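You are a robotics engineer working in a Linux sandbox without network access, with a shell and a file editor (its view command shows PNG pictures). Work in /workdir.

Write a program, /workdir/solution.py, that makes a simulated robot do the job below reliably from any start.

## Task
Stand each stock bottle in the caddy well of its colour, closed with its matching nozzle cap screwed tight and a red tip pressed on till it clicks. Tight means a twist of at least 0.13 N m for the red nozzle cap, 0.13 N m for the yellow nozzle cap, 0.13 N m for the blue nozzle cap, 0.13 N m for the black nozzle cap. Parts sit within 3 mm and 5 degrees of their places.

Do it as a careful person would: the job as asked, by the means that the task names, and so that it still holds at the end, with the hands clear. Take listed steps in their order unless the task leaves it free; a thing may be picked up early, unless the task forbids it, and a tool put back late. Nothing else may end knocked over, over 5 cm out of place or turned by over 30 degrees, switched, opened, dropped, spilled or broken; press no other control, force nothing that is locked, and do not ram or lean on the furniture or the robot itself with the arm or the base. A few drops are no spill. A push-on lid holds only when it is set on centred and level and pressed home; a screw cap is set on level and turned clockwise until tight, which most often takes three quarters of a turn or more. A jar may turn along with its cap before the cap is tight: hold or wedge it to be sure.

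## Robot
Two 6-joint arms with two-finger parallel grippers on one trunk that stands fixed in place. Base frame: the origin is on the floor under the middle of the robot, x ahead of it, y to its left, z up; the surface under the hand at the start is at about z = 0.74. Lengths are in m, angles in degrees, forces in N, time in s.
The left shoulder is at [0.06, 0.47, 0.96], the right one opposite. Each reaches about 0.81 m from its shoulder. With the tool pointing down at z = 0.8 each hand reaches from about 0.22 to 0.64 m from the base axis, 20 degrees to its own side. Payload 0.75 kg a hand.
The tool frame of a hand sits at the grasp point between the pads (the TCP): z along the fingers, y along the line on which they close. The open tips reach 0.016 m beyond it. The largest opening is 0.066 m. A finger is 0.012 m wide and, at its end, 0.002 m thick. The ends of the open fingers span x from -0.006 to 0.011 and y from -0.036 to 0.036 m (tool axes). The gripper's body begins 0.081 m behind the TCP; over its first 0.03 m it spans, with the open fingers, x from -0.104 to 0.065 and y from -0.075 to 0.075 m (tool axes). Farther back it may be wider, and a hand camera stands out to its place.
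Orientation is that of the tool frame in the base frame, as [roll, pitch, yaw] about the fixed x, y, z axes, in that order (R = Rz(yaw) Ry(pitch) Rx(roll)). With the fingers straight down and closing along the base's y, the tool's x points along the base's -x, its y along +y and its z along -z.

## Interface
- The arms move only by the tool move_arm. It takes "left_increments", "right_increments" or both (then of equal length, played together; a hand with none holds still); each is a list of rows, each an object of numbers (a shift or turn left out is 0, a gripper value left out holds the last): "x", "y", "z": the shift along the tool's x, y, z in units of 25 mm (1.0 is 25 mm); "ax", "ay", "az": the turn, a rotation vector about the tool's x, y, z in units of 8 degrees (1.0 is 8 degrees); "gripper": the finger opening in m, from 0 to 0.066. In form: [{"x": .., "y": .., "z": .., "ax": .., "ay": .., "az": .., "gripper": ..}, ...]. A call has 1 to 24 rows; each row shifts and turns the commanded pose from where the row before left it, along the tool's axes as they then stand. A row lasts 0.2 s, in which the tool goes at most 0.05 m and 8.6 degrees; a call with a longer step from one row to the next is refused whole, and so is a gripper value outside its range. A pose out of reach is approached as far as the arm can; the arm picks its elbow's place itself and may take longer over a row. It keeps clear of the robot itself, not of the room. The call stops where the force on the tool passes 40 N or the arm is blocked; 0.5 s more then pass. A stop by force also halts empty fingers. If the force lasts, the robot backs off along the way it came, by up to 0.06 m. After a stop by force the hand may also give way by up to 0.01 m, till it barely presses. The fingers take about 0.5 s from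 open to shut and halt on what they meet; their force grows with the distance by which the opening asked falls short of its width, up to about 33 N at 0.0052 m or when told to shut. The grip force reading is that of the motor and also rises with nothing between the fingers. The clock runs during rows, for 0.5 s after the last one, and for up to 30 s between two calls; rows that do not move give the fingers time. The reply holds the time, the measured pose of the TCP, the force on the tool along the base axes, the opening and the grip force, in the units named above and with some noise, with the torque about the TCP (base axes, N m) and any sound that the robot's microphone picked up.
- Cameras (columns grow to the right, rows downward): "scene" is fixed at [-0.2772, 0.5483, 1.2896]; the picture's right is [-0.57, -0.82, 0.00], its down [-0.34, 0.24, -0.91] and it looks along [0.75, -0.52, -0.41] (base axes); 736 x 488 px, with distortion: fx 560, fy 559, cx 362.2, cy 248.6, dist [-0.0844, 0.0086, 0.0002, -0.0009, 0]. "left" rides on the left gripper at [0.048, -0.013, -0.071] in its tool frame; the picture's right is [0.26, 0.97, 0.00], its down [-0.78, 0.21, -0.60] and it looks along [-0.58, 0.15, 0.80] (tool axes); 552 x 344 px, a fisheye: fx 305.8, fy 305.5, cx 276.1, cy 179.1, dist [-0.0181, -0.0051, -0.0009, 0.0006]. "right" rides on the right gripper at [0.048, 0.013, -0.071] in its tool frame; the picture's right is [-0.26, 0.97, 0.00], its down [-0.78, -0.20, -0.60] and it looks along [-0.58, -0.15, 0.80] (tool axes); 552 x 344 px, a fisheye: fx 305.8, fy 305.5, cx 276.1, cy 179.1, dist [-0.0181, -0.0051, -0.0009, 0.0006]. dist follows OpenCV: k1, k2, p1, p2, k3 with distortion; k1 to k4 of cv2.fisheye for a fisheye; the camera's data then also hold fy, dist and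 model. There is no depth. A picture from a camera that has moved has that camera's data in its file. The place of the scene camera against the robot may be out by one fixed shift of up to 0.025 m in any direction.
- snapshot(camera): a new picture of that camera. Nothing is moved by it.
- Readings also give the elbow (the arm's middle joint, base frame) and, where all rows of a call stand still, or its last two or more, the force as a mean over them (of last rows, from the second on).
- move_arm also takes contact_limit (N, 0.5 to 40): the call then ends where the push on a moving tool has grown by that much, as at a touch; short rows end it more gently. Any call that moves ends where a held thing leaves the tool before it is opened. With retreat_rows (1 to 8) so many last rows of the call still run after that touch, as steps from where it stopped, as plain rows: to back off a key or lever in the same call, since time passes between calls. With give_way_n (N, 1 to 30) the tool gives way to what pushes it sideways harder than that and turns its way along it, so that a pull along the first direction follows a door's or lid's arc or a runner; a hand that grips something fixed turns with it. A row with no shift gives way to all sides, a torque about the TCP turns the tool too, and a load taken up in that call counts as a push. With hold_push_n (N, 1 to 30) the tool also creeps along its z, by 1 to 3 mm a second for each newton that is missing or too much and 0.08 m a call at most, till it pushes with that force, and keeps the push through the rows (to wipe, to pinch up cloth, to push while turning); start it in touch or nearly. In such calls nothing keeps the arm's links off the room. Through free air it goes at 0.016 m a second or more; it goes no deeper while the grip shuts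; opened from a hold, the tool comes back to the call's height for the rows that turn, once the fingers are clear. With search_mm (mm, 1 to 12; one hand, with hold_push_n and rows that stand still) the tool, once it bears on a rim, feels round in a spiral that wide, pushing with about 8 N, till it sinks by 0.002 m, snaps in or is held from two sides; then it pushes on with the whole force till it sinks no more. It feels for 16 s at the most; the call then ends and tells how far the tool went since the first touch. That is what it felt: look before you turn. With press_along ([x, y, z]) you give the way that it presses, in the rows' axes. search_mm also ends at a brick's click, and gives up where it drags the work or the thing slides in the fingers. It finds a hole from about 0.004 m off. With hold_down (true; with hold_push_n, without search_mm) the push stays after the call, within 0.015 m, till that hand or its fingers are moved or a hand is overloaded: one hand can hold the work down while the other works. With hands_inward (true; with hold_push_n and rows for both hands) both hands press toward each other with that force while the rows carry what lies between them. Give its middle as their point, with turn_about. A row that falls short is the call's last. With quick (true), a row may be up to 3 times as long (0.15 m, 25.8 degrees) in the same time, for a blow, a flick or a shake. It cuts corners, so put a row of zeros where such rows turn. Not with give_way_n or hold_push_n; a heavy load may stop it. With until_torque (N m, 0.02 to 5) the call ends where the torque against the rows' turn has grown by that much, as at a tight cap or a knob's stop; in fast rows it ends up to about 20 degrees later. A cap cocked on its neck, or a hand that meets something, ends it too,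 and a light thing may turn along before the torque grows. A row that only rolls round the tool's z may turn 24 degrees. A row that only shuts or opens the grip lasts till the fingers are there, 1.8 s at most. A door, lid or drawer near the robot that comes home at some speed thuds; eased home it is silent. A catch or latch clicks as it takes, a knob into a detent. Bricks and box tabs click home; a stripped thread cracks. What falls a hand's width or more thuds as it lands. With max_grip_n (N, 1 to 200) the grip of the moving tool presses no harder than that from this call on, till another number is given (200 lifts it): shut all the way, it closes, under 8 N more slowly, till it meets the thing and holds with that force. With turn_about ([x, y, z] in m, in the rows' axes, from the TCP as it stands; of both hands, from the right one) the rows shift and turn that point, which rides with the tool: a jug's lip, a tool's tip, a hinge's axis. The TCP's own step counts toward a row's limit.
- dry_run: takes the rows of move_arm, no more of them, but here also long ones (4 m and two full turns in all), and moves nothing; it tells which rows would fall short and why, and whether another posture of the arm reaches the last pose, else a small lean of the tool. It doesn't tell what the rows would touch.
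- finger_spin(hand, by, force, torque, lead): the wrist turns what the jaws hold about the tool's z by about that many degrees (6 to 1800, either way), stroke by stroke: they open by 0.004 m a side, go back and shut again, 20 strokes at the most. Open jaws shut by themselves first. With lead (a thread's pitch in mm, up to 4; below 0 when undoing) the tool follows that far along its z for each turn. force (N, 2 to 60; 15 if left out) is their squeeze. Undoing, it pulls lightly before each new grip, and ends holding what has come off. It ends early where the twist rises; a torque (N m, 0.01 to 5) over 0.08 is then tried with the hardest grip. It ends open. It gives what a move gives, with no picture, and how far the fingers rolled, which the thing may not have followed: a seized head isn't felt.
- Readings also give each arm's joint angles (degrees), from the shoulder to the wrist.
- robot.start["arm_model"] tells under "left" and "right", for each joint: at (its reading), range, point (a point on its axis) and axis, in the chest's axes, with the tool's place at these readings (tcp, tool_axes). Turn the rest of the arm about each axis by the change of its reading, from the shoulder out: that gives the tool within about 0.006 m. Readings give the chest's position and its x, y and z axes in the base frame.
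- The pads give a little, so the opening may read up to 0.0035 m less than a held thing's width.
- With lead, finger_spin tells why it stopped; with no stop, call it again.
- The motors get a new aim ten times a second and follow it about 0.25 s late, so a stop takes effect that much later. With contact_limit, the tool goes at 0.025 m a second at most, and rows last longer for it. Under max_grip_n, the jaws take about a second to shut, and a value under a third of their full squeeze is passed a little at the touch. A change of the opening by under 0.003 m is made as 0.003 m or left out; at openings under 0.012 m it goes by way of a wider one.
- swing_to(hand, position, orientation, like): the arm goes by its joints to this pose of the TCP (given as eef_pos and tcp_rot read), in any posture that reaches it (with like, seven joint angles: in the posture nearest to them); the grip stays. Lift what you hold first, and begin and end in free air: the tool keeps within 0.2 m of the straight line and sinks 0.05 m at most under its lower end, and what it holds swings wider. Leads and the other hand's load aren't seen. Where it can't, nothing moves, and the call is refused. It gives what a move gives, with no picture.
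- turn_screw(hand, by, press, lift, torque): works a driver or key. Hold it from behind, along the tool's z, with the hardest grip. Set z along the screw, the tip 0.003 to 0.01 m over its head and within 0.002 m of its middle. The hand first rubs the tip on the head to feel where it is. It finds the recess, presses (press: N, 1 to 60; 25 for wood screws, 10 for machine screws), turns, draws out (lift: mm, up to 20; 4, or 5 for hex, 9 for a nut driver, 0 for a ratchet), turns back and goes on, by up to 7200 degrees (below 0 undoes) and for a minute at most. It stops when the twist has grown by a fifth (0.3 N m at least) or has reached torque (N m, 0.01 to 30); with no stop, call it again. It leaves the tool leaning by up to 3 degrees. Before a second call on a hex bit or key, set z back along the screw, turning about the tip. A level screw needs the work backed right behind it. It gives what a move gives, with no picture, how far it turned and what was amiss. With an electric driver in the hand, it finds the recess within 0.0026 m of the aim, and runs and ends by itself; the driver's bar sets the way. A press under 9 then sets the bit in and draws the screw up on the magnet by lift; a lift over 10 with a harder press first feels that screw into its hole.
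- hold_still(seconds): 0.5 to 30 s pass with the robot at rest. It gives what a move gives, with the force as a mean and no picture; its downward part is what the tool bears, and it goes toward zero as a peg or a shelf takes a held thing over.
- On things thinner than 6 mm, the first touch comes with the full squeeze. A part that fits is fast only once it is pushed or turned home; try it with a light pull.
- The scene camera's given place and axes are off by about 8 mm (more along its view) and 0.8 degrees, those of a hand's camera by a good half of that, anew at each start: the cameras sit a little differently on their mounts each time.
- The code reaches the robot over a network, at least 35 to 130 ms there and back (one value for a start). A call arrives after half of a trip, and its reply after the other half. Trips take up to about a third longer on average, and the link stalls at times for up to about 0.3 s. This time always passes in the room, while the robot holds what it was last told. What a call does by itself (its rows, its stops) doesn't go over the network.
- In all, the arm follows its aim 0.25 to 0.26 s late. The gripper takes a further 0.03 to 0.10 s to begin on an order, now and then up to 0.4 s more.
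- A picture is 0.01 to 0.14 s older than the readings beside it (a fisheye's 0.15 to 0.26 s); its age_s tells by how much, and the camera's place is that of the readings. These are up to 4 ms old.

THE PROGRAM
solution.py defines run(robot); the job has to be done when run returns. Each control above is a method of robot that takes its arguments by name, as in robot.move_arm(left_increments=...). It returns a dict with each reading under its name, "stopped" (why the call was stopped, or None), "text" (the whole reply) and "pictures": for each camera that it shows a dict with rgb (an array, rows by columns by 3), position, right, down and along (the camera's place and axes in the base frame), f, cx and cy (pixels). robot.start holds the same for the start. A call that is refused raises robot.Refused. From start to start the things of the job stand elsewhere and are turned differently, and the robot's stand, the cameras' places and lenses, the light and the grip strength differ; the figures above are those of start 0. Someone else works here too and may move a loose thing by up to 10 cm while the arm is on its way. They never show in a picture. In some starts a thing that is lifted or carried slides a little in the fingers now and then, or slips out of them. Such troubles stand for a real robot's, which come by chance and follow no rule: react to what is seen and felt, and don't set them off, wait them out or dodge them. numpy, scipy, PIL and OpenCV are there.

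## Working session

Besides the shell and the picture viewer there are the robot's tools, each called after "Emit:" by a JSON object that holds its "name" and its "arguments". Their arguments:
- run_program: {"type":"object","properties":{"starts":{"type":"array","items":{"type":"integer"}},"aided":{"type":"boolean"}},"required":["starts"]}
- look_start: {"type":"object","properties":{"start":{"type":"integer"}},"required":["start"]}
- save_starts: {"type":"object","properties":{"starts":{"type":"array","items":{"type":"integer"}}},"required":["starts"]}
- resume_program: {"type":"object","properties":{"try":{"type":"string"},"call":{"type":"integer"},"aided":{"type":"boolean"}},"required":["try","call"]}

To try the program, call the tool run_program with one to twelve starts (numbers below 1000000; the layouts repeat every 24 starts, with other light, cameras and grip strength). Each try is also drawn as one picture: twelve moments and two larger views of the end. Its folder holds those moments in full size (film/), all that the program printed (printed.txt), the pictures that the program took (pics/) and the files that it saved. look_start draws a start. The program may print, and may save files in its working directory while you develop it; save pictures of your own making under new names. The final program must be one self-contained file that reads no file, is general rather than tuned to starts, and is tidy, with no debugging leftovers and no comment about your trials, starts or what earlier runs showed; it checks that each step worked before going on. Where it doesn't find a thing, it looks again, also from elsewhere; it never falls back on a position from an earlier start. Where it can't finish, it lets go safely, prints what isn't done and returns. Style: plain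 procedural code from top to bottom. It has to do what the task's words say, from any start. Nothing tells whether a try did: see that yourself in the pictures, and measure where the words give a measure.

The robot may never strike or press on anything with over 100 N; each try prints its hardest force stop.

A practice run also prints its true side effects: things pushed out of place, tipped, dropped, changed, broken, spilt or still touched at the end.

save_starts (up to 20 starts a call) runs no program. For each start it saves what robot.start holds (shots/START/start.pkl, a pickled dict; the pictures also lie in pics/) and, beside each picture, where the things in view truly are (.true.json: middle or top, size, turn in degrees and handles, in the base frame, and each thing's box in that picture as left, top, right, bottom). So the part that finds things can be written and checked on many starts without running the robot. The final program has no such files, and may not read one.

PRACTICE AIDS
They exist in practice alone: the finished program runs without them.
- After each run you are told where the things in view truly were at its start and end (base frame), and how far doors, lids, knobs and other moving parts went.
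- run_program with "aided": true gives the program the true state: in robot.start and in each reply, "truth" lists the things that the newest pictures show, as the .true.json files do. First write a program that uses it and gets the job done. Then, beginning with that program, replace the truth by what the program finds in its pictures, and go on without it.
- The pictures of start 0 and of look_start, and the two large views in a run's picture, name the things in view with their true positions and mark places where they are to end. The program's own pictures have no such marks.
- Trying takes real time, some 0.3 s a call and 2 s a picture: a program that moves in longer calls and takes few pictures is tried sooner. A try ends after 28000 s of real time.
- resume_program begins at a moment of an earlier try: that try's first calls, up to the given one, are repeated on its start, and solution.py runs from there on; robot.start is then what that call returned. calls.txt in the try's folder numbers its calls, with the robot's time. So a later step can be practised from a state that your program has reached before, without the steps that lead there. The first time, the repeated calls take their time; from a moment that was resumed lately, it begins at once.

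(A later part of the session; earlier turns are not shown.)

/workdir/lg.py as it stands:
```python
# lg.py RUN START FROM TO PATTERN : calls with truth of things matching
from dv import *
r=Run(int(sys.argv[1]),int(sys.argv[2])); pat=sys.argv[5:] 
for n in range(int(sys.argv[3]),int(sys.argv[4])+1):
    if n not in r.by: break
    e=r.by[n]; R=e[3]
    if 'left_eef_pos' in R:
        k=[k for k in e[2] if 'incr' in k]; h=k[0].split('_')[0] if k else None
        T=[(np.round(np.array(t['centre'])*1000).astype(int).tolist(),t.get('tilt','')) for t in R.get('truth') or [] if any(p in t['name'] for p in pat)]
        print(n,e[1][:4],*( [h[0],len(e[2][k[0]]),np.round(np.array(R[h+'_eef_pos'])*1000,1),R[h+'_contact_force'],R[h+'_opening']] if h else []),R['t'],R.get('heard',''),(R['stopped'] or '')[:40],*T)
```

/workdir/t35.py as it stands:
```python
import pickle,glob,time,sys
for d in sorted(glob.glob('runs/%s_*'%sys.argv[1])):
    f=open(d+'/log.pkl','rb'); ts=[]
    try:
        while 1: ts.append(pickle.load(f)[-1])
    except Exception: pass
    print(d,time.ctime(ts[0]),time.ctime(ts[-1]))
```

Emit:
{"name": "run_program", "arguments": {"starts": [120,122,123,126,127,128,129,132,134,140,142,143], "aided": true}}

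```text
start 120: the program ran to its end; ended at 1689 s after 870 calls; force stops 0; side effects: none; picture: runs/019_start120/film.png
truly, at the start (base frame, m): bottle caddy middle [0.493, -0.015, 0.773], turned -90.0 degrees; red stock bottle middle [0.617, 0.413, 0.766], turned -27.0 degrees; yellow stock bottle middle [0.41, 0.289, 0.83], turned 9.0 degrees; blue stock bottle middle [0.48, 0.21, 0.83], turned 177.0 degrees; black stock bottle middle [0.359, 0.176, 0.83], turned 140.0 degrees; red nozzle cap middle [0.344, -0.271, 0.763], turned -27.0 degrees; red nozzle tip middle [0.356, 0.083, 0.755], turned -148.0 degrees; yellow nozzle cap middle [0.5, -0.295, 0.766], turned 90.0 degrees; red nozzle tip middle [0.383, 0.011, 0.755], turned 106.0 degrees; blue nozzle cap middle [0.423, -0.311, 0.766], turned -114.0 degrees; red nozzle tip middle [0.39, 0.118, 0.755], turned -36.0 degrees; black nozzle cap middle [0.543, -0.236, 0.766], turned -29.0 degrees; red nozzle tip middle [0.46, -0.202, 0.755], turned 52.0 degrees; grey work board middle [0.455, -0.015, 0.744], turned -90.0 degrees; stock leaflet middle [0.73, 0.029, 0.873], turned -82.0 degrees
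truly, at the end (base frame, m): bottle caddy middle [0.493, -0.015, 0.773], turned -90.0 degrees; red stock bottle middle [0.5, 0.098, 0.838], turned -150.0 degrees; yellow stock bottle middle [0.501, 0.022, 0.838], turned 29.0 degrees; blue stock bottle middle [0.501, -0.053, 0.838], turned -68.0 degrees; black stock bottle middle [0.501, -0.126, 0.838], turned 96.0 degrees; red nozzle cap middle [0.5, 0.098, 0.925], turned -48.0 degrees; red nozzle tip middle [0.501, -0.053, 0.938], turned -70.0 degrees; yellow nozzle cap middle [0.501, 0.022, 0.925], turned 68.0 degrees; red nozzle tip middle [0.501, 0.022, 0.938], turned -162.0 degrees; blue nozzle cap middle [0.501, -0.053, 0.925], turned -17.0 degrees; red nozzle tip middle [0.5, 0.098, 0.938], turned -169.0 degrees; black nozzle cap middle [0.501, -0.126, 0.925], turned 122.0 degrees; red nozzle tip middle [0.501, -0.126, 0.938], turned -169.0 degrees
Trouble: the red tip is not where it was.
END t=1688 4 of 4

start 122: the program ran to its end; ended at 3913 s after 2003 calls; force stops 0; side effects: sb yellow cap on the floor; picture: runs/019_start122/film.png
truly, at the start (base frame, m): bottle caddy middle [0.493, -0.015, 0.773], turned -90.0 degrees; red stock bottle middle [0.512, 0.295, 0.83], turned 15.0 degrees; yellow stock bottle middle [0.407, 0.408, 0.765], turned 2.0 degrees; blue stock bottle middle [0.505, 0.189, 0.83], turned -86.0 degrees; black stock bottle middle [0.361, 0.15, 0.83], turned -83.0 degrees; red nozzle cap middle [0.319, -0.314, 0.757], turned 78.0 degrees; red nozzle tip middle [0.415, 0.108, 0.755], turned -46.0 degrees; yellow nozzle cap middle [0.565, -0.266, 0.763], turned -26.0 degrees; red nozzle tip middle [0.422, 0.069, 0.755], turned 12.0 degrees;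 blue nozzle cap middle [0.378, -0.218, 0.766], turned 11.0 degrees; red nozzle tip middle [0.428, -0.022, 0.755], turned -36.0 degrees; black nozzle cap middle [0.443, -0.233, 0.766], turned -57.0 degrees; red nozzle tip middle [0.374, -0.149, 0.755], turned 1.0 degrees; grey work board middle [0.455, -0.015, 0.744], turned -90.0 degrees
truly, at the end (base frame, m): bottle caddy middle [0.493, -0.015, 0.773], turned -90.0 degrees; red stock bottle middle [0.502, 0.099, 0.838], turned 102.0 degrees; yellow stock bottle middle [0.315, -0.084, 0.821], turned -81.0 degrees; blue stock bottle middle [0.503, -0.053, 0.838], turned -76.0 degrees; black stock bottle middle [0.5, -0.128, 0.838], turned -111.0 degrees; red nozzle cap middle [0.502, 0.099, 0.925], turned 131.0 degrees; red nozzle tip middle [0.325, 0.035, 0.746], turned -147.0 degrees; yellow nozzle cap middle [0.22, -0.121, 0.019], turned 120.0 degrees; red nozzle tip middle [0.5, -0.128, 0.938], turned 110.0 degrees; blue nozzle cap middle [0.503, -0.053, 0.925], turned -65.0 degrees; red nozzle tip middle [0.503, -0.053, 0.938], turned -168.0 degrees; black nozzle cap middle [0.5, -0.128, 0.925], turned -145.0 degrees; red nozzle tip middle [0.502, 0.099, 0.938], turned -9.0 degrees; blue tie-dyed t-shirt middle [0.672, -0.504, 0.772], its own corners (two of the hem, then the upper outer ends) [[0.751, -0.499, 0.741], [0.679, -0.509, 0.741], [0.622, -0.406, 0.741], [0.727, -0.581, 0.741]], the middle of its top edge [0.588, -0.482, 0.745], 20% lying open
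Trouble: the tip has not clicked.
Trouble: the fingers have missed the yellow cap.
Trouble: the right arm was stopped: stopped in row 22 (right hand): the arm was blocked (forearm on something outside); the commanded pose is now the measured one.
Trouble: the right arm was stopped: stopped in row 22 (right hand): the arm was blocked (forearm on something outside); the commanded pose is now the measured one.
Trouble: the right arm was stopped: stopped in row 22 (right hand): the arm was blocked (forearm on something outside); the commanded pose is now the measured one.
Trouble: the right arm was stopped: stopped in row 22 (right hand): the arm was blocked (forearm on something outside); the commanded pose is now the measured one.
Trouble: the right arm was stopped: stopped in row 22 (right hand): the arm was blocked (forearm on something outside); the commanded pose is now the measured one.
call last):
  File "solution.py", line 2142, in run
    if 'RESUME' not in _G: _run(robot)
                           ~~~~^^^^^^^
  File "solution.py", line 2055, in run
    work(get_bearings())
    ~~~~^^^^^^^^^^^^^^^^
  File "solution.py", line 2089, in g
    try: r=f(*a,**k)
           ~^^^^^^^^
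  File "solution.py", line 2041, in work
    finish(bottle)
    ~~~~~~^^^^^^^^
  File "solution.py", line 1963, in finish
    close_bottle(bottle)
    ~~~~~~~~~~~~^^^^^^^^
  File "solution.py", line 2089, in g
    try: r=f(*a,**k)
           ~^^^^^^^^
  File "solution.py", line 1859, in close_bottle
    require(known(cap) or seek(cap), f"the {name(cap)} is nowhere to be seen")
                          ~~~~^^^^^
  File "solution.py", line 2093, in g
    if _nt[0]>=_MAXT: raise KeyError('too many troubles')
                      ^^^^^^^^^^^^^^^^^^^^^^^^^^^^^^^^^^^
KeyError: 'too many troubles'

END t=3913 3 of 4

start 123: the program ran to its end; ended at 1711 s after 905 calls; force stops 0; side effects: none; picture: runs/019_start123/film.png
truly, at the start (base frame, m): bottle caddy middle [0.493, -0.015, 0.773], turned -90.0 degrees; red stock bottle middle [0.535, 0.303, 0.83], turned 173.0 degrees; yellow stock bottle middle [0.455, 0.286, 0.83], turned 58.0 degrees; blue stock bottle middle [0.543, 0.214, 0.83], turned -51.0 degrees; black stock bottle middle [0.399, 0.168, 0.83], turned 106.0 degrees; red nozzle cap middle [0.402, -0.266, 0.766], turned -143.0 degrees; red nozzle tip middle [0.347, 0.002, 0.751], turned -178.0 degrees; yellow nozzle cap middle [0.317, -0.248, 0.757], turned 47.0 degrees; red nozzle tip middle [0.36, 0.048, 0.755], turned 101.0 degrees; blue nozzle cap middle [0.573, -0.238, 0.762], turned 59.0 degrees; red nozzle tip middle [0.396, -0.016, 0.755], turned 70.0 degrees; black nozzle cap middle [0.483, -0.271, 0.766], turned 80.0 degrees; red nozzle tip middle [0.421, -0.155, 0.755], turned 47.0 degrees; grey work board middle [0.455, -0.015, 0.744], turned -90.0 degrees; stock leaflet middle [0.743, 0.084, 0.873], turned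 -97.0 degrees
truly, at the end (base frame, m): bottle caddy middle [0.493, -0.015, 0.773], turned -90.0 degrees; red stock bottle middle [0.5, 0.098, 0.838], turned 136.0 degrees; yellow stock bottle middle [0.501, 0.024, 0.838], turned 36.0 degrees; blue stock bottle middle [0.502, -0.052, 0.838], turned 108.0 degrees; black stock bottle middle [0.5, -0.128, 0.838], turned 50.0 degrees; red nozzle cap middle [0.5, 0.098, 0.925], turned 169.0 degrees; red nozzle tip middle [0.502, -0.052, 0.938], turned -89.0 degrees; yellow nozzle cap middle [0.501, 0.024, 0.925], turned 34.0 degrees; red nozzle tip middle [0.5, 0.098, 0.938], turned 145.0 degrees; blue nozzle cap middle [0.502, -0.052, 0.925], turned -30.0 degrees; red nozzle tip middle [0.501, 0.024, 0.938], turned -67.0 degrees; black nozzle cap middle [0.5, -0.128, 0.925], turned 3.0 degrees; red nozzle tip middle [0.5, -0.128, 0.938], turned -147.0 degrees
Trouble: the blue cap is not where it was.
END t=1710 4 of 4

start 126: the program ran to its end; ended at 1668 s after 853 calls; force stops 0; side effects: none; picture: runs/019_start126/film.png
truly, at the start (base frame, m): bottle caddy middle [0.512, -0.098, 0.772], turned 88.0 degrees; red stock bottle middle [0.454, 0.3, 0.83], turned -52.0 degrees; yellow stock bottle middle [0.365, 0.299, 0.83], turned 125.0 degrees; blue stock bottle middle [0.455, 0.189, 0.83], turned -86.0 degrees; black stock bottle middle [0.334, 0.206, 0.83], turned 88.0 degrees; red nozzle cap middle [0.31, -0.284, 0.766], turned 157.0 degrees; red nozzle tip middle [0.347, -0.011, 0.755], turned -17.0 degrees; yellow nozzle cap middle [0.45, -0.295, 0.766], turned 90.0 degrees; red nozzle tip middle [0.397, -0.012, 0.755], turned -77.0 degrees; blue nozzle cap middle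 [0.389, -0.225, 0.766], turned 128.0 degrees; red nozzle tip middle [0.387, 0.081, 0.755], turned 16.0 degrees; black nozzle cap middle [0.523, -0.294, 0.762], turned -155.0 degrees; red nozzle tip middle [0.339, -0.155, 0.755], turned 80.0 degrees; grey work board middle [0.405, -0.015, 0.744], turned -90.0 degrees; stock leaflet middle [0.697, -0.037, 0.873], turned -94.0 degrees
truly, at the end (base frame, m): bottle caddy middle [0.518, -0.099, 0.771], turned 89.0 degrees; red stock bottle middle [0.518, -0.211, 0.837], turned -102.0 degrees; yellow stock bottle middle [0.521, -0.137, 0.836], turned -18.0 degrees; blue stock bottle middle [0.522, -0.062, 0.836], turned 127.0 degrees; black stock bottle middle [0.522, 0.014, 0.836], turned 88.0 degrees; red nozzle cap middle [0.533, -0.211, 0.923], turned 87.0 degrees; red nozzle tip middle [0.538, -0.137, 0.936], turned -27.0 degrees; yellow nozzle cap middle [0.536, -0.137, 0.923], turned -102.0 degrees; red nozzle tip middle [0.538, -0.062, 0.935], turned 18.0 degrees; blue nozzle cap middle [0.536, -0.062, 0.922], turned -70.0 degrees; red nozzle tip middle [0.535, -0.211, 0.936], turned 133.0 degrees; black nozzle cap middle [0.536, 0.014, 0.922], turned -98.0 degrees; red nozzle tip middle [0.539, 0.014, 0.935], turned -53.0 degrees
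Trouble: the left arm finds no free way.
END t=1668 4 of 4

start 127: the program ran to its end; ended at 1860 s after 980 calls; force stops 0; side effects: none; picture: runs/019_start127/film.png
truly, at the start (base frame, m): bottle caddy middle [0.543, -0.015, 0.773], turned -90.0 degrees; red stock bottle middle [0.567, 0.299, 0.83], turned 120.0 degrees; yellow stock bottle middle [0.468, 0.424, 0.765], turned 2.0 degrees; blue stock bottle middle [0.555, 0.189, 0.83], turned -86.0 degrees; black stock bottle middle [0.406, 0.179, 0.83], turned -164.0 degrees; red nozzle cap middle [0.43, -0.287, 0.766], turned -136.0 degrees; red nozzle tip middle [0.463, 0.141, 0.755], turned 100.0 degrees; yellow nozzle cap middle [0.5, -0.294, 0.766], turned -127.0 degrees; red nozzle tip middle [0.412, 0.029, 0.755], turned 99.0 degrees; blue nozzle cap middle [0.356, -0.268, 0.757], turned -44.0 degrees; red nozzle tip middle [0.41, 0.128, 0.755], turned 84.0 degrees; black nozzle cap middle [0.55, -0.22, 0.766], turned 90.0 degrees; red nozzle tip middle [0.446, -0.074, 0.755], turned 54.0 degrees; grey work board middle [0.505, -0.015, 0.744], turned -90.0 degrees
truly, at the end (base frame, m): bottle caddy middle [0.543, -0.015, 0.773], turned -90.0 degrees; red stock bottle middle [0.552, 0.099, 0.838], turned 80.0 degrees; yellow stock bottle middle [0.551, 0.023, 0.838], turned -151.0 degrees; blue stock bottle middle [0.551, -0.051, 0.838], turned -87.0 degrees; black stock bottle middle [0.552, -0.127, 0.838], turned 68.0 degrees; red nozzle cap middle [0.552, 0.099, 0.925], turned 165.0 degrees; red nozzle tip middle [0.551, 0.023, 0.938], turned -165.0 degrees; yellow nozzle cap middle [0.551, 0.023, 0.925], turned -137.0 degrees; red nozzle tip middle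 [0.552, -0.127, 0.938], turned 41.0 degrees; blue nozzle cap middle [0.551, -0.051, 0.925], turned -95.0 degrees; red nozzle tip middle [0.551, -0.051, 0.938], turned -177.0 degrees; black nozzle cap middle [0.552, -0.127, 0.925], turned -135.0 degrees; red nozzle tip middle [0.552, 0.099, 0.938], turned -148.0 degrees
Trouble: the black cap is not where it was.
Trouble: the right arm does not get where it is sent.
END t=1860 4 of 4

start 128: the program ran to its end; ended at 1570 s after 843 calls; force stops 0; side effects: none; picture: runs/019_start128/film.png
truly, at the start (base frame, m): bottle caddy middle [0.484, -0.066, 0.773], turned 94.0 degrees; red stock bottle middle [0.455, 0.222, 0.83], turned -98.0 degrees; yellow stock bottle middle [0.41, 0.367, 0.766], turned -1.0 degrees; blue stock bottle middle [0.455, 0.139, 0.83], turned -86.0 degrees; black stock bottle middle [0.314, 0.154, 0.83], turned 104.0 degrees; red nozzle cap middle [0.41, -0.364, 0.766], turned -98.0 degrees; red nozzle tip middle [0.341, 0.065, 0.755], turned -29.0 degrees; yellow nozzle cap middle [0.331, -0.272, 0.766], turned -5.0 degrees; red nozzle tip middle [0.315, -0.014, 0.755], turned -33.0 degrees; blue nozzle cap middle [0.29, -0.331, 0.762], turned 113.0 degrees; red nozzle tip middle [0.368, -0.016, 0.755], turned 61.0 degrees; black nozzle cap middle [0.519, -0.312, 0.762], turned -68.0 degrees; red nozzle tip middle [0.381, 0.113, 0.755], turned -9.0 degrees; grey work board middle [0.405, -0.065, 0.744], turned -90.0 degrees
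truly, at the end (base frame, m): bottle caddy middle [0.484, -0.066, 0.773], turned 94.0 degrees; red stock bottle middle [0.483, -0.18, 0.838], turned -52.0 degrees; yellow stock bottle middle [0.478, -0.104, 0.838], turned 46.0 degrees; blue stock bottle middle [0.474, -0.03, 0.838], turned -20.0 degrees; black stock bottle middle [0.47, 0.045, 0.838], turned 87.0 degrees; red nozzle cap middle [0.483, -0.18, 0.925], turned 173.0 degrees; red nozzle tip middle [0.474, -0.03, 0.938], turned 155.0 degrees; yellow nozzle cap middle [0.478, -0.104, 0.925], turned 92.0 degrees; red nozzle tip middle [0.478, -0.104, 0.938], turned -38.0 degrees; blue nozzle cap middle [0.474, -0.03, 0.925], turned 88.0 degrees; red nozzle tip middle [0.47, 0.045, 0.938], turned 153.0 degrees; black nozzle cap middle [0.47, 0.045, 0.925], turned -117.0 degrees; red nozzle tip middle [0.483, -0.18, 0.938], turned 86.0 degrees
END t=1570 4 of 4

start 129: the program ran to its end; ended at 1519 s after 820 calls; force stops 0; side effects: none; picture: runs/019_start129/film.png
truly, at the start (base frame, m): bottle caddy middle [0.53, -0.03, 0.773], turned -107.0 degrees; red stock bottle middle [0.552, 0.292, 0.83], turned 45.0 degrees; yellow stock bottle middle [0.471, 0.28, 0.83], turned 171.0 degrees; blue stock bottle middle [0.438, 0.197, 0.83], turned -125.0 degrees; black stock bottle middle [0.365, 0.184, 0.83], turned -89.0 degrees; red nozzle cap middle [0.568, -0.261, 0.762], turned 150.0 degrees; red nozzle tip middle [0.373, 0.094, 0.755], turned -57.0 degrees; yellow nozzle cap middle [0.485, -0.247, 0.766], turned -85.0 degrees; red nozzle tip middle [0.403, -0.048, 0.755], turned 62.0 degrees; blue nozzle cap middle [0.345, -0.304, 0.763], turned -36.0 degrees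; red nozzle tip middle [0.406, 0.052, 0.755], turned -24.0 degrees; black nozzle cap middle [0.42, -0.235, 0.766], turned 73.0 degrees; red nozzle tip middle [0.586, 0.171, 0.746], turned 71.0 degrees; grey work board middle [0.455, -0.015, 0.744], turned -90.0 degrees
truly, at the end (base frame, m): bottle caddy middle [0.53, -0.03, 0.773], turned -107.0 degrees; red stock bottle middle [0.571, 0.075, 0.838], turned 50.0 degrees; yellow stock bottle middle [0.548, 0.003, 0.838], turned -171.0 degrees; blue stock bottle middle [0.526, -0.07, 0.838], turned 9.0 degrees; black stock bottle middle [0.504, -0.14, 0.838], turned -151.0 degrees; red nozzle cap middle [0.571, 0.075, 0.925], turned -81.0 degrees; red nozzle tip middle [0.526, -0.07, 0.938], turned -149.0 degrees; yellow nozzle cap middle [0.548, 0.003, 0.925], turned 4.0 degrees; red nozzle tip middle [0.548, 0.003, 0.938], turned -17.0 degrees; blue nozzle cap middle [0.526, -0.07, 0.925], turned 97.0 degrees; red nozzle tip middle [0.571, 0.075, 0.938], turned -37.0 degrees; black nozzle cap middle [0.504, -0.14, 0.925], turned -12.0 degrees; red nozzle tip middle [0.504, -0.14, 0.938], turned -133.0 degrees
END t=1520 4 of 4

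start 132: the program ran to its end; ended at 1497 s after 825 calls; force stops 0; side effects: none; picture: runs/019_start132/film.png
truly, at the start (base frame, m): bottle caddy middle [0.543, -0.115, 0.773], turned -90.0 degrees; red stock bottle middle [0.595, 0.309, 0.765], turned 0.0 degrees; yellow stock bottle middle [0.472, 0.193, 0.83], turned 51.0 degrees; blue stock bottle middle [0.662, 0.079, 0.808], turned 76.0 degrees; black stock bottle middle [0.449, 0.107, 0.83], turned 135.0 degrees; red nozzle cap middle [0.531, -0.333, 0.766], turned 87.0 degrees; red nozzle tip middle [0.448, -0.132, 0.755], turned 10.0 degrees; yellow nozzle cap middle [0.392, -0.367, 0.762], turned -41.0 degrees; red nozzle tip middle [0.379, -0.148, 0.746], turned 138.0 degrees; blue nozzle cap middle [0.46, -0.32, 0.766], turned 90.0 degrees; red nozzle tip middle [0.415, -0.09, 0.755], turned 98.0 degrees; black nozzle cap middle [0.529, -0.389, 0.766], turned -79.0 degrees; red nozzle tip middle [0.441, -0.264, 0.755], turned 29.0 degrees; grey work board middle [0.505, -0.115, 0.744], turned -90.0 degrees
truly, at the end (base frame, m): bottle caddy middle [0.543, -0.115, 0.773], turned -90.0 degrees; red stock bottle middle [0.552, -0.002, 0.838], turned -38.0 degrees; yellow stock bottle middle [0.551, -0.077, 0.838], turned 6.0 degrees; blue stock bottle middle [0.55, -0.154, 0.838], turned -51.0 degrees; black stock bottle middle [0.552, -0.228, 0.838], turned 83.0 degrees; red nozzle cap middle [0.552, -0.002, 0.925], turned 175.0 degrees; red nozzle tip middle [0.551, -0.077, 0.938], turned -119.0 degrees; yellow nozzle cap middle [0.551, -0.077, 0.925], turned -114.0 degrees; red nozzle tip middle [0.55, -0.154, 0.938], turned 138.0 degrees; blue nozzle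 cap middle [0.55, -0.154, 0.925], turned -17.0 degrees; red nozzle tip middle [0.552, -0.002, 0.938], turned -53.0 degrees; black nozzle cap middle [0.552, -0.228, 0.925], turned 135.0 degrees; red nozzle tip middle [0.552, -0.228, 0.938], turned -113.0 degrees
END t=1497 4 of 4

start 134: the program ran to its end; ended at 1589 s after 800 calls; force stops 0; side effects: none; picture: runs/019_start134/film.png
truly, at the start (base frame, m): bottle caddy middle [0.493, -0.015, 0.773], turned -90.0 degrees; red stock bottle middle [0.469, 0.273, 0.83], turned -115.0 degrees; yellow stock bottle middle [0.334, 0.419, 0.766], turned 3.0 degrees; blue stock bottle middle [0.505, 0.189, 0.83], turned -86.0 degrees; black stock bottle middle [0.365, 0.2, 0.83], turned -25.0 degrees; red nozzle cap middle [0.394, -0.237, 0.766], turned 134.0 degrees; red nozzle tip middle [0.408, 0.115, 0.755], turned 66.0 degrees; yellow nozzle cap middle [0.47, -0.299, 0.766], turned 16.0 degrees; red nozzle tip middle [0.392, -0.05, 0.755], turned 30.0 degrees; blue nozzle cap middle [0.314, -0.234, 0.757], turned -43.0 degrees; red nozzle tip middle [0.367, 0.015, 0.755], turned 33.0 degrees; black nozzle cap middle [0.571, -0.244, 0.762], turned 163.0 degrees; red nozzle tip middle [0.528, -0.186, 0.755], turned 110.0 degrees; grey work board middle [0.455, -0.015, 0.744], turned -90.0 degrees; stock leaflet middle [0.737, 0.092, 0.873], turned -109.0 degrees
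truly, at the end (base frame, m): bottle caddy middle [0.493, -0.015, 0.773], turned -90.0 degrees; red stock bottle middle [0.502, 0.099, 0.838], turned -134.0 degrees; yellow stock bottle middle [0.502, 0.023, 0.838], turned 169.0 degrees; blue stock bottle middle [0.501, -0.052, 0.838], turned -128.0 degrees; black stock bottle middle [0.5, -0.128, 0.838], turned -56.0 degrees; red nozzle cap middle [0.502, 0.099, 0.925], turned 95.0 degrees; red nozzle tip middle [0.502, 0.099, 0.938], turned 145.0 degrees; yellow nozzle cap middle [0.502, 0.023, 0.925], turned -1.0 degrees; red nozzle tip middle [0.501, -0.052, 0.938], turned -154.0 degrees; blue nozzle cap middle [0.501, -0.052, 0.925], turned -120.0 degrees; red nozzle tip middle [0.5, -0.128, 0.938], turned -65.0 degrees; black nozzle cap middle [0.5, -0.128, 0.925], turned -141.0 degrees; red nozzle tip middle [0.502, 0.023, 0.938], turned -93.0 degrees
END t=1588 4 of 4

start 140: the program ran to its end; ended at 1822 s after 930 calls; force stops 0; side effects: none; picture: runs/019_start140/film.png
truly, at the start (base frame, m): bottle caddy middle [0.443, -0.065, 0.773], turned -90.0 degrees; red stock bottle middle [0.455, 0.36, 0.766], turned 0.0 degrees; yellow stock bottle middle [0.402, 0.361, 0.766], turned 179.0 degrees; blue stock bottle middle [0.45, 0.178, 0.83], turned -100.0 degrees; black stock bottle middle [0.308, 0.167, 0.83], turned 44.0 degrees; red nozzle cap middle [0.289, -0.293, 0.762], turned -71.0 degrees; red nozzle tip middle [0.344, 0.086, 0.755], turned 82.0 degrees; yellow nozzle cap middle [0.442, -0.304, 0.766], turned 103.0 degrees; red nozzle tip middle [0.372, -0.018, 0.755], turned 64.0 degrees; blue nozzle cap middle [0.376, -0.36, 0.766], turned -171.0 degrees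; red nozzle tip middle [0.298, -0.018, 0.751], turned 147.0 degrees; black nozzle cap middle [0.521, -0.353, 0.762], turned -142.0 degrees; red nozzle tip middle [0.311, -0.236, 0.755], turned -2.0 degrees; grey work board middle [0.405, -0.065, 0.744], turned -90.0 degrees; stock leaflet middle [0.694, -0.05, 0.873], turned -71.0 degrees
truly, at the end (base frame, m): bottle caddy middle [0.443, -0.065, 0.773], turned -90.0 degrees; red stock bottle middle [0.451, 0.048, 0.838], turned -136.0 degrees; yellow stock bottle middle [0.451, -0.028, 0.838], turned -28.0 degrees; blue stock bottle middle [0.451, -0.103, 0.838], turned -121.0 degrees; black stock bottle middle [0.45, -0.177, 0.838], turned 24.0 degrees; red nozzle cap middle [0.451, 0.048, 0.925], turned -94.0 degrees; red nozzle tip middle [0.451, -0.103, 0.938], turned 148.0 degrees; yellow nozzle cap middle [0.451, -0.028, 0.925], turned 108.0 degrees; red nozzle tip middle [0.45, -0.177, 0.938], turned -36.0 degrees; blue nozzle cap middle [0.451, -0.103, 0.925], turned 128.0 degrees; red nozzle tip middle [0.451, 0.048, 0.938], turned 151.0 degrees; black nozzle cap middle [0.45, -0.177, 0.925], turned 159.0 degrees; red nozzle tip middle [0.451, -0.028, 0.938], turned -150.0 degrees
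Trouble: the yellow bottle is not where it was.
Trouble: the yellow cap is not where it was.
END t=1822 4 of 4

start 142: the program ran to its end; ended at 2074 s after 1070 calls; force stops 0; side effects: none; picture: runs/019_start142/film.png
truly, at the start (base frame, m): bottle caddy middle [0.564, -0.117, 0.773], turned 81.0 degrees; red stock bottle middle [0.53, 0.165, 0.83], turned -7.0 degrees; yellow stock bottle middle [0.391, 0.323, 0.765], turned 1.0 degrees; blue stock bottle middle [0.508, 0.094, 0.83], turned -85.0 degrees; black stock bottle middle [0.415, 0.125, 0.83], turned -125.0 degrees; red nozzle cap middle [0.434, -0.378, 0.766], turned -44.0 degrees; red nozzle tip middle [0.435, -0.132, 0.755], turned -39.0 degrees; yellow nozzle cap middle [0.304, -0.404, 0.757], turned 136.0 degrees; red nozzle tip middle [0.44, 0.014, 0.755], turned -36.0 degrees; blue nozzle cap middle [0.554, -0.402, 0.766], turned 136.0 degrees; red nozzle tip middle [0.414, -0.024, 0.755], turned 72.0 degrees; black nozzle cap middle [0.555, -0.332, 0.766], turned -80.0 degrees; red nozzle tip middle [0.395, -0.249, 0.755], turned 50.0 degrees; grey work board middle [0.461, -0.11, 0.744], turned -89.0 degrees
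truly, at the end (base frame, m): bottle caddy middle [0.565, -0.117, 0.773], turned 81.0 degrees; red stock bottle middle [0.547, -0.228, 0.84], turned -136.0 degrees; yellow stock bottle middle [0.56, -0.152, 0.839], turned -104.0 degrees; blue stock bottle middle [0.571, -0.078, 0.837], turned 145.0 degrees; black stock bottle middle [0.582, -0.005, 0.835], turned 96.0 degrees; red nozzle cap middle [0.558, -0.228, 0.927], turned -154.0 degrees; red nozzle tip middle [0.595, -0.005, 0.935], turned 143.0 degrees; yellow nozzle cap middle [0.571, -0.152, 0.925], turned -12.0 degrees; red nozzle tip middle [0.583, -0.078, 0.937], turned 77.0 degrees; blue nozzle cap middle [0.582, -0.078, 0.924], turned 113.0 degrees; red nozzle tip middle [0.56, -0.228, 0.94], turned 75.0 degrees; black nozzle cap middle [0.593, -0.005, 0.922], turned 81.0 degrees; red nozzle tip middle [0.573, -0.152, 0.939], turned 125.0 degrees
Trouble: the black bottle has slipped out of the fingers.
Trouble: the red tip does not go into its place.
Trouble: the yellow bottle has slipped out of the fingers.
END t=2074 4 of 4

start 143: the program ran to its end; ended at 1505 s after 797 calls; force stops 0; side effects: none; picture: runs/019_start143/film.png
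truly, at the start (base frame, m): bottle caddy middle [0.493, -0.065, 0.773], turned -90.0 degrees; red stock bottle middle [0.482, 0.213, 0.83], turned -111.0 degrees; yellow stock bottle middle [0.393, 0.368, 0.766], turned -180.0 degrees; blue stock bottle middle [0.505, 0.139, 0.83], turned -86.0 degrees; black stock bottle middle [0.362, 0.109, 0.83], turned 174.0 degrees; red nozzle cap middle [0.38, -0.362, 0.766], turned -74.0 degrees; red nozzle tip middle [0.411, 0.005, 0.755], turned 103.0 degrees; yellow nozzle cap middle [0.518, -0.36, 0.766], turned -57.0 degrees; red nozzle tip middle [0.406, -0.057, 0.755], turned 86.0 degrees; blue nozzle cap middle [0.415, -0.295, 0.766], turned -154.0 degrees; red nozzle tip middle [0.361, -0.088, 0.755], turned -3.0 degrees; black nozzle cap middle [0.512, -0.289, 0.766], turned -23.0 degrees; red nozzle tip middle [0.369, -0.258, 0.755], turned 85.0 degrees; grey work board middle [0.455, -0.065, 0.744], turned -90.0 degrees; stock leaflet middle [0.729, -0.116, 0.873], turned -99.0 degrees
truly, at the end (base frame, m): bottle caddy middle [0.493, -0.065, 0.773], turned -90.0 degrees; red stock bottle middle [0.5, 0.049, 0.838], turned -136.0 degrees; yellow stock bottle middle [0.5, -0.028, 0.838], turned -162.0 degrees; blue stock bottle middle [0.501, -0.102, 0.838], turned 155.0 degrees; black stock bottle middle [0.501, -0.177, 0.838], turned 138.0 degrees; red nozzle cap middle [0.5, 0.049, 0.925], turned -119.0 degrees; red nozzle tip middle [0.501, -0.177, 0.938], turned -48.0 degrees; yellow nozzle cap middle [0.5, -0.028, 0.925], turned 56.0 degrees; red nozzle tip middle [0.5, 0.049, 0.938], turned -70.0 degrees; blue nozzle cap middle [0.501, -0.102, 0.925], turned 67.0 degrees; red nozzle tip middle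 [0.501, -0.102, 0.938], turned 118.0 degrees; black nozzle cap middle [0.501, -0.177, 0.925], turned -138.0 degrees; red nozzle tip middle [0.5, -0.028, 0.938], turned 0.0 degrees
END t=1505 4 of 4
```

```bash
cd /workdir; ./py t35.py 019; for s in 120 122 123 126 127 128 129 132 134 140 142 143; do echo == $s; grep -n -E '!!|UNSETTLED|ABSENT' runs/019_start$s/trace.txt | cut -c1-160; done
```

```text
runs/019_start120 Thu Dec 24 20:07:00 2026 Thu Dec 24 21:16:14 2026
runs/019_start122 Thu Dec 24 20:07:59 2026 Thu Dec 24 22:22:18 2026
runs/019_start123 Thu Dec 24 20:07:00 2026 Thu Dec 24 21:16:49 2026
runs/019_start126 Thu Dec 24 20:07:00 2026 Thu Dec 24 21:20:11 2026
runs/019_start127 Thu Dec 24 20:08:01 2026 Thu Dec 24 21:19:28 2026
runs/019_start128 Thu Dec 24 20:09:05 2026 Thu Dec 24 21:14:56 2026
runs/019_start129 Thu Dec 24 20:06:58 2026 Thu Dec 24 21:10:08 2026
runs/019_start132 Thu Dec 24 20:08:00 2026 Thu Dec 24 21:05:51 2026
runs/019_start134 Thu Dec 24 20:08:57 2026 Thu Dec 24 21:10:41 2026
runs/019_start140 Thu Dec 24 20:08:00 2026 Thu Dec 24 21:21:01 2026
runs/019_start142 Thu Dec 24 20:09:05 2026 Thu Dec 24 21:27:53 2026
runs/019_start143 Thu Dec 24 20:09:01 2026 Thu Dec 24 21:07:20 2026
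== 120
162:337 657 ... !! the red tip is not where it was 
== 122
165:382 708 .. !! the tip has not clicked 
388:826 1493 ... !! the fingers have missed the yellow cap 
404:1028 1915 ... !! the right arm was stopped: stopped in row 22 (right hand): the arm was blocked (forearm on something outside); the commanded pose is now th
418:1223 2312 ... !! the right arm was stopped: stopped in row 22 (right hand): the arm was blocked (forearm on something outside); the commanded pose is now th
432:1418 2703 ... !! the right arm was stopped: stopped in row 22 (right hand): the arm was blocked (forearm on something outside); the commanded pose is now th
446:1613 3100 ... !! the right arm was stopped: stopped in row 22 (right hand): the arm was blocked (forearm on something outside); the commanded pose is now th
460:1808 3508 ... !! the right arm was stopped: stopped in row 22 (right hand): the arm was blocked (forearm on something outside); the commanded pose is now th
474:2003 3913 ... !! the right arm was stopped: stopped in row 16 (right hand): the arm was blocked; the commanded pose is now the measured one 
== 123
275:641 1187 .... !! the blue cap is not where it was 
== 126
142:331 654 ... !! the left arm finds no free way 
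== 127
147:297 560 .... !! the black cap is not where it was 
319:647 1220 .... !! the right arm does not get where it is sent 
== 128
48:164 336 ...  UNSETTLED [-2.1  1.1  0. ] F[-3.9 -4.1  4.7] o21.8  
== 129
== 132
== 134
== 140
286:596 1132 .... !! the yellow bottle is not where it was 
329:682 1318 .... !! the yellow cap is not where it was 
== 142
61:185 372 ... !! the black bottle has slipped out of the fingers 
194:481 914 .. !! the red tip does not go into its place 
310:772 1484 ..  UNSETTLED [ 1.3 -0.2  1.7] F[ 4.3  2.9 -4.6] o50.2  
335:803 1553 .... !! the yellow bottle has slipped out of the fingers 
== 143
```

View /workdir/runs/019_start122/film.png

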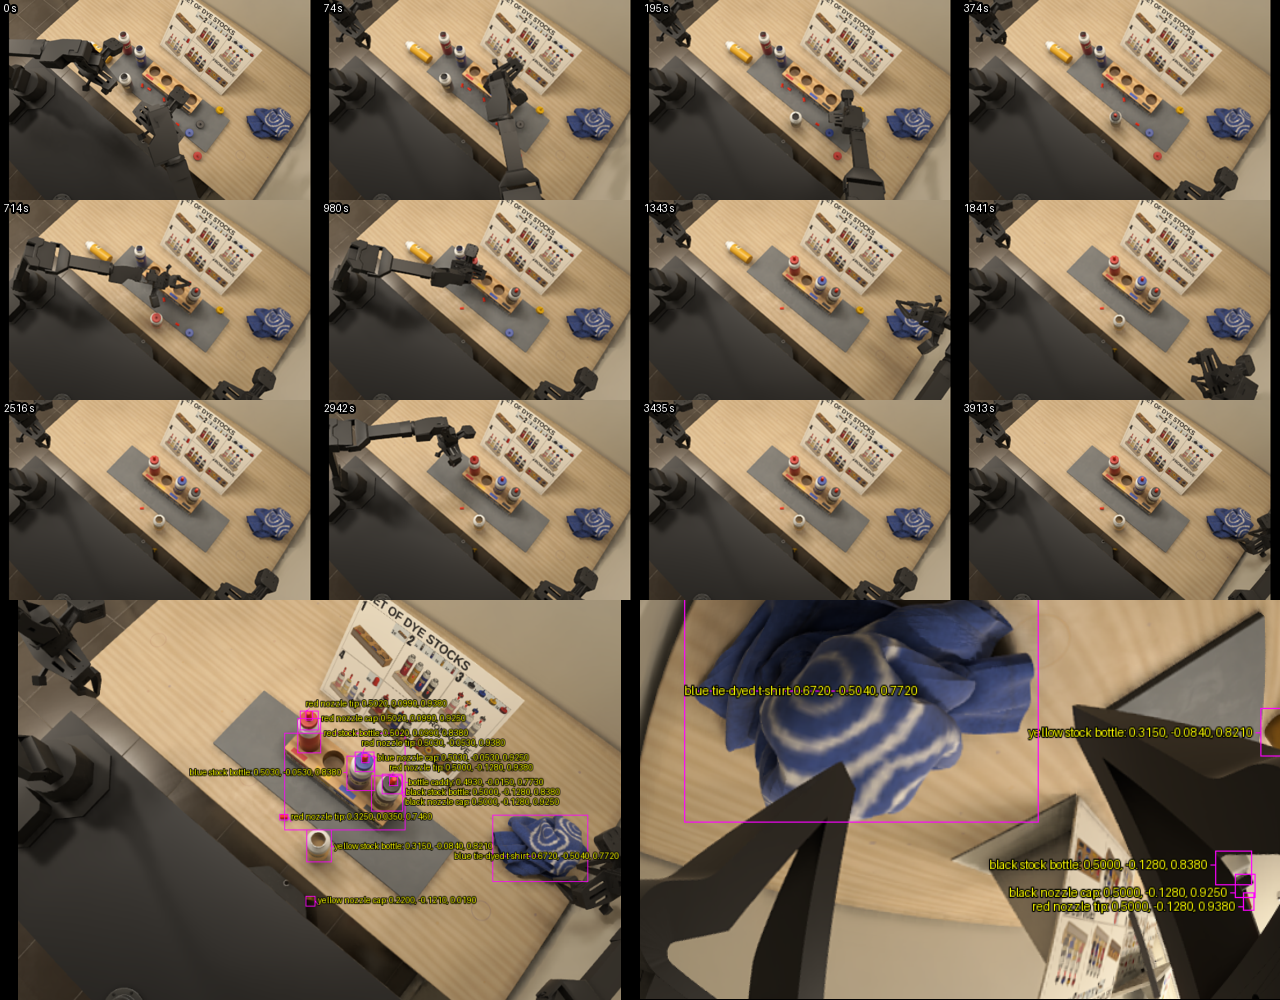

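```bash
cd /workdir; sed -n 358,404p runs/019_start122/trace.txt | cut -c1-170; ./py lg.py 019 122 795 828 'yellow nozzle cap' 'yellow stock' | cut -c1-170
```

```text
813 1472 ...  fit yellow bottle [813] d [ -2.2 -11.7  -0. ] 0.1 m0.64 a0.59 c0.69
813 1472 ...  fit yellow bottle [813] d [ 5.3 -9.6 -0. ] 0.1 m0.62 a0.59 c0.69
813 1472 ...  fit yellow bottle [813] d [ 5.1 -4.1 -0. ] 0.0 m0.20 a0.08 c0.65
813 1472 ...  fit yellow bottle [813] d [ 3.  -1.8 -0. ] 0.0 m0.13 a0.04 c0.26
813 1472 ...  fit yellow bottle [813] d [ 6.1  2.3 -0. ] 0.0 m0.18 a0.07 c0.57
813 1472 ...  fit yellow bottle [813] d [-0.1  3.3  0. ] 0.0 m0.18 a0.06 c0.27
813 1472 ...  fit yellow bottle [813] d [-0.2  0.6 -0. ] 0.2 m0.39 a0.25 c0.64
813 1472 ...  fit yellow bottle [813] d [-5.7  9.4  0.1] 0.1 m0.64 a0.56 c0.72
813 1472 ...  fit yellow bottle [813] d [-1.8 -4.1 -0. ] 0.0 m0.22 a0.13 c0.48
816 1477 ...  shut left [89. -85. 4.0 65] cost 0.6 e [ 1.5 -3.9 -0.8] F[-1.9  3.7  1.9] o47.5   33.1
816 1477 .. screw_tight yellow cap5
821 1487 ...  fit yellow cap [821] d [-5.1  2.6  0. ] 0.0 m0.41 a0.26 c0.23
821 1487 ...  fit yellow cap [821] d [-0.4 -1.1  0. ] 0.0 m0.25 a0.15 c0.10
821 1487 ...  fit yellow cap [821] d [4.3 1.1 0. ] 0.0 m0.56 a0.25 c-0.00
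821 1487 ...  fit yellow cap [821] d [-2.2 -0.5  0. ] 0.0 m0.40 a0.26 c0.23
821 1487 ...  fit yellow cap [821] d [ 1.4  3.3 -0. ] 0.0 m0.43 a0.26 c0.22
821 1487 ...  fit yellow cap [821] d [-1.3  8.1  0. ] 0.0 m0.38 a0.25 c0.23
821 1487 ...  fit yellow cap [821] d [-0.3  0.8  0. ] 0.0 m0.15 a0.10 c0.11
821 1487 ...  fit yellow cap [821] d [-2.  -0.2  0. ] 0.0 m0.14 a0.10 c0.05
821 1487 ...  fit yellow cap [821] d [-2.5 -0.1  0. ] 0.0 m0.73 a0.34 c0.00
821 1487 ...  fit yellow cap [821] d [-3.9  0.8  0. ] 0.0 m0.28 a0.15 c0.16
821 1487 ...  fit yellow cap [821] d [-0.9 -3.5  0. ] 0.0 m0.36 a0.17 c0.17
821 1487 ...  fit yellow cap [821] d [ 2.7 -5.2  0. ] 0.0 m0.42 a0.25 c0.25
821 1487 ...  fit yellow cap [821] d [ 4.5  1.1 -0. ] 0.0 m0.33 a0.16 c0.21
821 1487 ...  fit yellow cap [821] d [-3.2  0.2  0. ] 0.0 m0.25 a0.11 c0.00
821 1487 ...  fit yellow cap [821] d [-0.1  1.3  0. ] 0.0 m0.13 a0.08 c-0.00
821 1487 ...  fit yellow cap [821] d [ 1.9  0.3 -0. ] 0.0 m0.20 a0.09 c0.03
821 1487 ...  fit yellow cap [821] d [-1.2 -0.3  0. ] 0.0 m0.13 a0.08 c0.03
821 1487 ...  fit yellow cap [821] d [ 0.3 -0.8 -0. ] 0.0 m0.18 a0.12 c0.04
821 1487 ...  fit yellow cap [821] d [-1.4  2.9 -0. ] 0.0 m0.15 a0.10 c0.08
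826 1493 ... !! the fingers have missed the yellow cap 
826 1493 . free_hands
826 1493 .. let_go right
831 1506 .. let_go left
835 1517 . survey
891 1628 .  caddy [839, 843, 846, 849, 852, 855, 858, 861, 867, 871, 874, 877, 880, 883, 886, 889] [ 1.  -0.6 -0.4] 0.98
891 1628 .  fit red bottle [846, 874, 889, 861, 852, 839, 858, 849] d [0.7 1.1 0.4] 0.2 m0.94 a0.76 c0.57
891 1628 .  fit red tip [846, 861, 852, 849, 839, 843, 855, 877] d [1.  1.  1.1] 0.1 m0.91 a0.63 c0.47
891 1628 .  fit blue bottle [874, 846, 861, 889, 880, 867, 886, 839] d [ 1.6 -0.7 -0.7] 0.5 m0.94 a0.64 c0.34
891 1628 .  fit red tip [874, 846, 889, 880, 867, 877, 839, 883] d [ 1.7 -0.4 -0. ] 0.1 m0.92 a0.78 c0.90
891 1628 .  fit black bottle [874, 861, 889, 880, 886, 867, 877, 871] d [-1.2  0.2 -0.4] 0.3 m0.96 a0.74 c0.36
891 1628 .  fit red tip [874, 880, 886, 877, 871, 867, 883, 849] d [-1.2 -0.6  0.2] 0.1 m0.98 a0.88 c0.78
891 1628 . take_stock
891 1628 .  stock missing ['yellow cap']
891 1628 . close_bottle yellow bottle1
891 1628 .. seek yellow cap5
1028 1915 ... !! the right arm was stopped: stopped in row 22 (right hand): the arm was blocked (forearm on something outside); the commanded pose is now the measured one
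795 move r 1 [315.4 -69.6 931.3] [-2.8, -4.5, -0.7] 0.0375 1444.5   ([314, -82, 821], 0) ([318, -76, 933], 1)
796 move r 1 [316.8 -69.4 925.8] [-0.2, -0.8, 0.5] 0.0375 1445.3   ([314, -82, 821], 0) ([319, -75, 927], 1)
797 move r 2 [317.2 -71.7 924. ] [2.2, 5.5, -0.2] 0.0375 1446.2   ([314, -82, 821], 0) ([320, -78, 925], 1)
798 move r 2 [316.7 -70.7 926.6] [0.8, 0.9, -1.8] 0.0375 1447.2   ([314, -82, 821], 0) ([319, -77, 928], 1)
799 move r 2 [318.8 -69.9 926.9] [1.1, 5.1, -1.4] 0.0375 1448.2   ([314, -82, 821], 0) ([321, -76, 928], 1)
800 move r 2 [317.3 -71.  925.7] [0.6, -0.5, 1.1] 0.0375 1449.2   ([314, -82, 821], 0) ([320, -77, 927], 1)
801 move r 10 [316.  -71.2 917.1] [3.1, 1.1, 13.5] 0.0375 1451.7   ([314, -83, 821], 1) ([318, -77, 918], 1)
802 move r 2 [316.3 -71.3 917.2] [1.1, 1.2, 4.1] 0.0375 1452.7   ([314, -83, 821], 0) ([318, -77, 919], 1)
803 move r 1 [316.5 -71.  917.1] [0.8, 0.9, 0.4] 0.0535 1454.1   ([314, -82, 821], 0) ([328, -65, 907], 44)
804 move r 8 [297.7 -54.5 955.3] [-1.6, -6.1, -0.6] 0.0535 1456.3 thud, thud, thud  ([314, -82, 821], 0) ([190, -299, 16], 126)
805 move r 24 [ 241.2 -423.2 1079.1] [1.7, 1.6, 0.8] 0.0535 1461.7   ([314, -82, 821], 0) ([221, -121, 20], 85)
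806 move l 1 [ 243.6  425.7 1078.7] [0.4, -0.7, -0.4] 0.0645 1462.5   ([314, -82, 821], 0) ([221, -121, 20], 85)
807 move l 23 [282.6 -41.5 840.4] [-1.5, 3.7, 2.4] 0.0645 1468.1   ([314, -82, 821], 0) ([221, -121, 20], 85)
808 hold 1469.1   ([314, -82, 821], 0) ([221, -121, 20], 85)
810 move l 1 [282.6 -42.  840.6] [-1.5, 2.1, 3.1] 0.0645 1470.4   ([314, -82, 821], 0) ([221, -122, 20], 85)
811 move l 1 [286.1 -42.5 840. ] [-2.4, 2.4, 1.9] 0.0645 1471.2   ([314, -82, 821], 0) ([221, -122, 20], 85)
812 hold 1472.2   ([314, -82, 821], 0) ([222, -122, 20], 85)
814 move l 1 [287.  -55.7 838.5] [-2.5, 2.5, 2.8] 0.0645 1473.5   ([314, -82, 821], 0) ([222, -122, 20], 85)
815 move l 9 [295.8 -91.9 834.4] [-2.1, 3.5, 1.5] 0.0645 1475.9   ([314, -82, 821], 0) ([222, -122, 20], 85)
816 move l 1 [294.9 -92.6 834.3] [-1.9, 3.7, 1.9] 0.0475 1477.3   ([316, -82, 821], 1) ([221, -121, 20], 85)
817 move r 1 [ 240.3 -423.7 1078.2] [1.7, 0.5, 1.4] 0.0535 1478.1   ([316, -82, 821], 1) ([221, -121, 20], 85)
818 move r 24 [ 343.1 -194.3 1019.2] [-3.4, -2.9, -1.8] 0.0535 1483.6   ([316, -83, 821], 1) ([221, -121, 20], 86)
819 move r 10 [323.5 -88.4 961.2] [-2.6, -4.6, -1.1] 0.0535 1486.1   ([316, -83, 821], 1) ([221, -121, 20], 86)
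820 hold 1487.2   ([316, -83, 821], 1) ([221, -121, 20], 86)
822 move r 2 [318.8 -87.  926.4] [0.5, 0.3, 1.4] 0.0535 1488.6   ([316, -83, 821], 1) ([221, -121, 20], 86)
823 move r 2 [315.4 -86.1 918.2] [-0.2, 0.1, 2.0] 0.0535 1489.6   ([316, -83, 821], 1) ([221, -121, 20], 86)
824 move r 2 [314.9 -85.7 917.5] [1.2, 3.0, -0.8] 0.0535 1490.5   ([316, -83, 821], 1) ([221, -121, 20], 87)
825 move r 2 [316.2 -85.9 918.7] [-0.8, 1.7, -1.9] 0.0535 1491.5   ([316, -83, 821], 1) ([221, -121, 20], 87)
826 move r 1 [316.6 -85.7 919.8] [0.8, 1.6, -1.6] 0.0 1492.7   ([316, -83, 821], 1) ([221, -121, 20], 87)
827 move r 1 [317.1 -85.9 920. ] [0.5, 1.2, -1.4] 0.012 1493.5   ([316, -83, 821], 1) ([221, -121, 20], 87)
828 move r 8 [316.4 -86.7 965.5] [-0.3, 0.5, -2.4] 0.012 1495.7   ([316, -83, 821], 1) ([221, -121, 20], 87)
```

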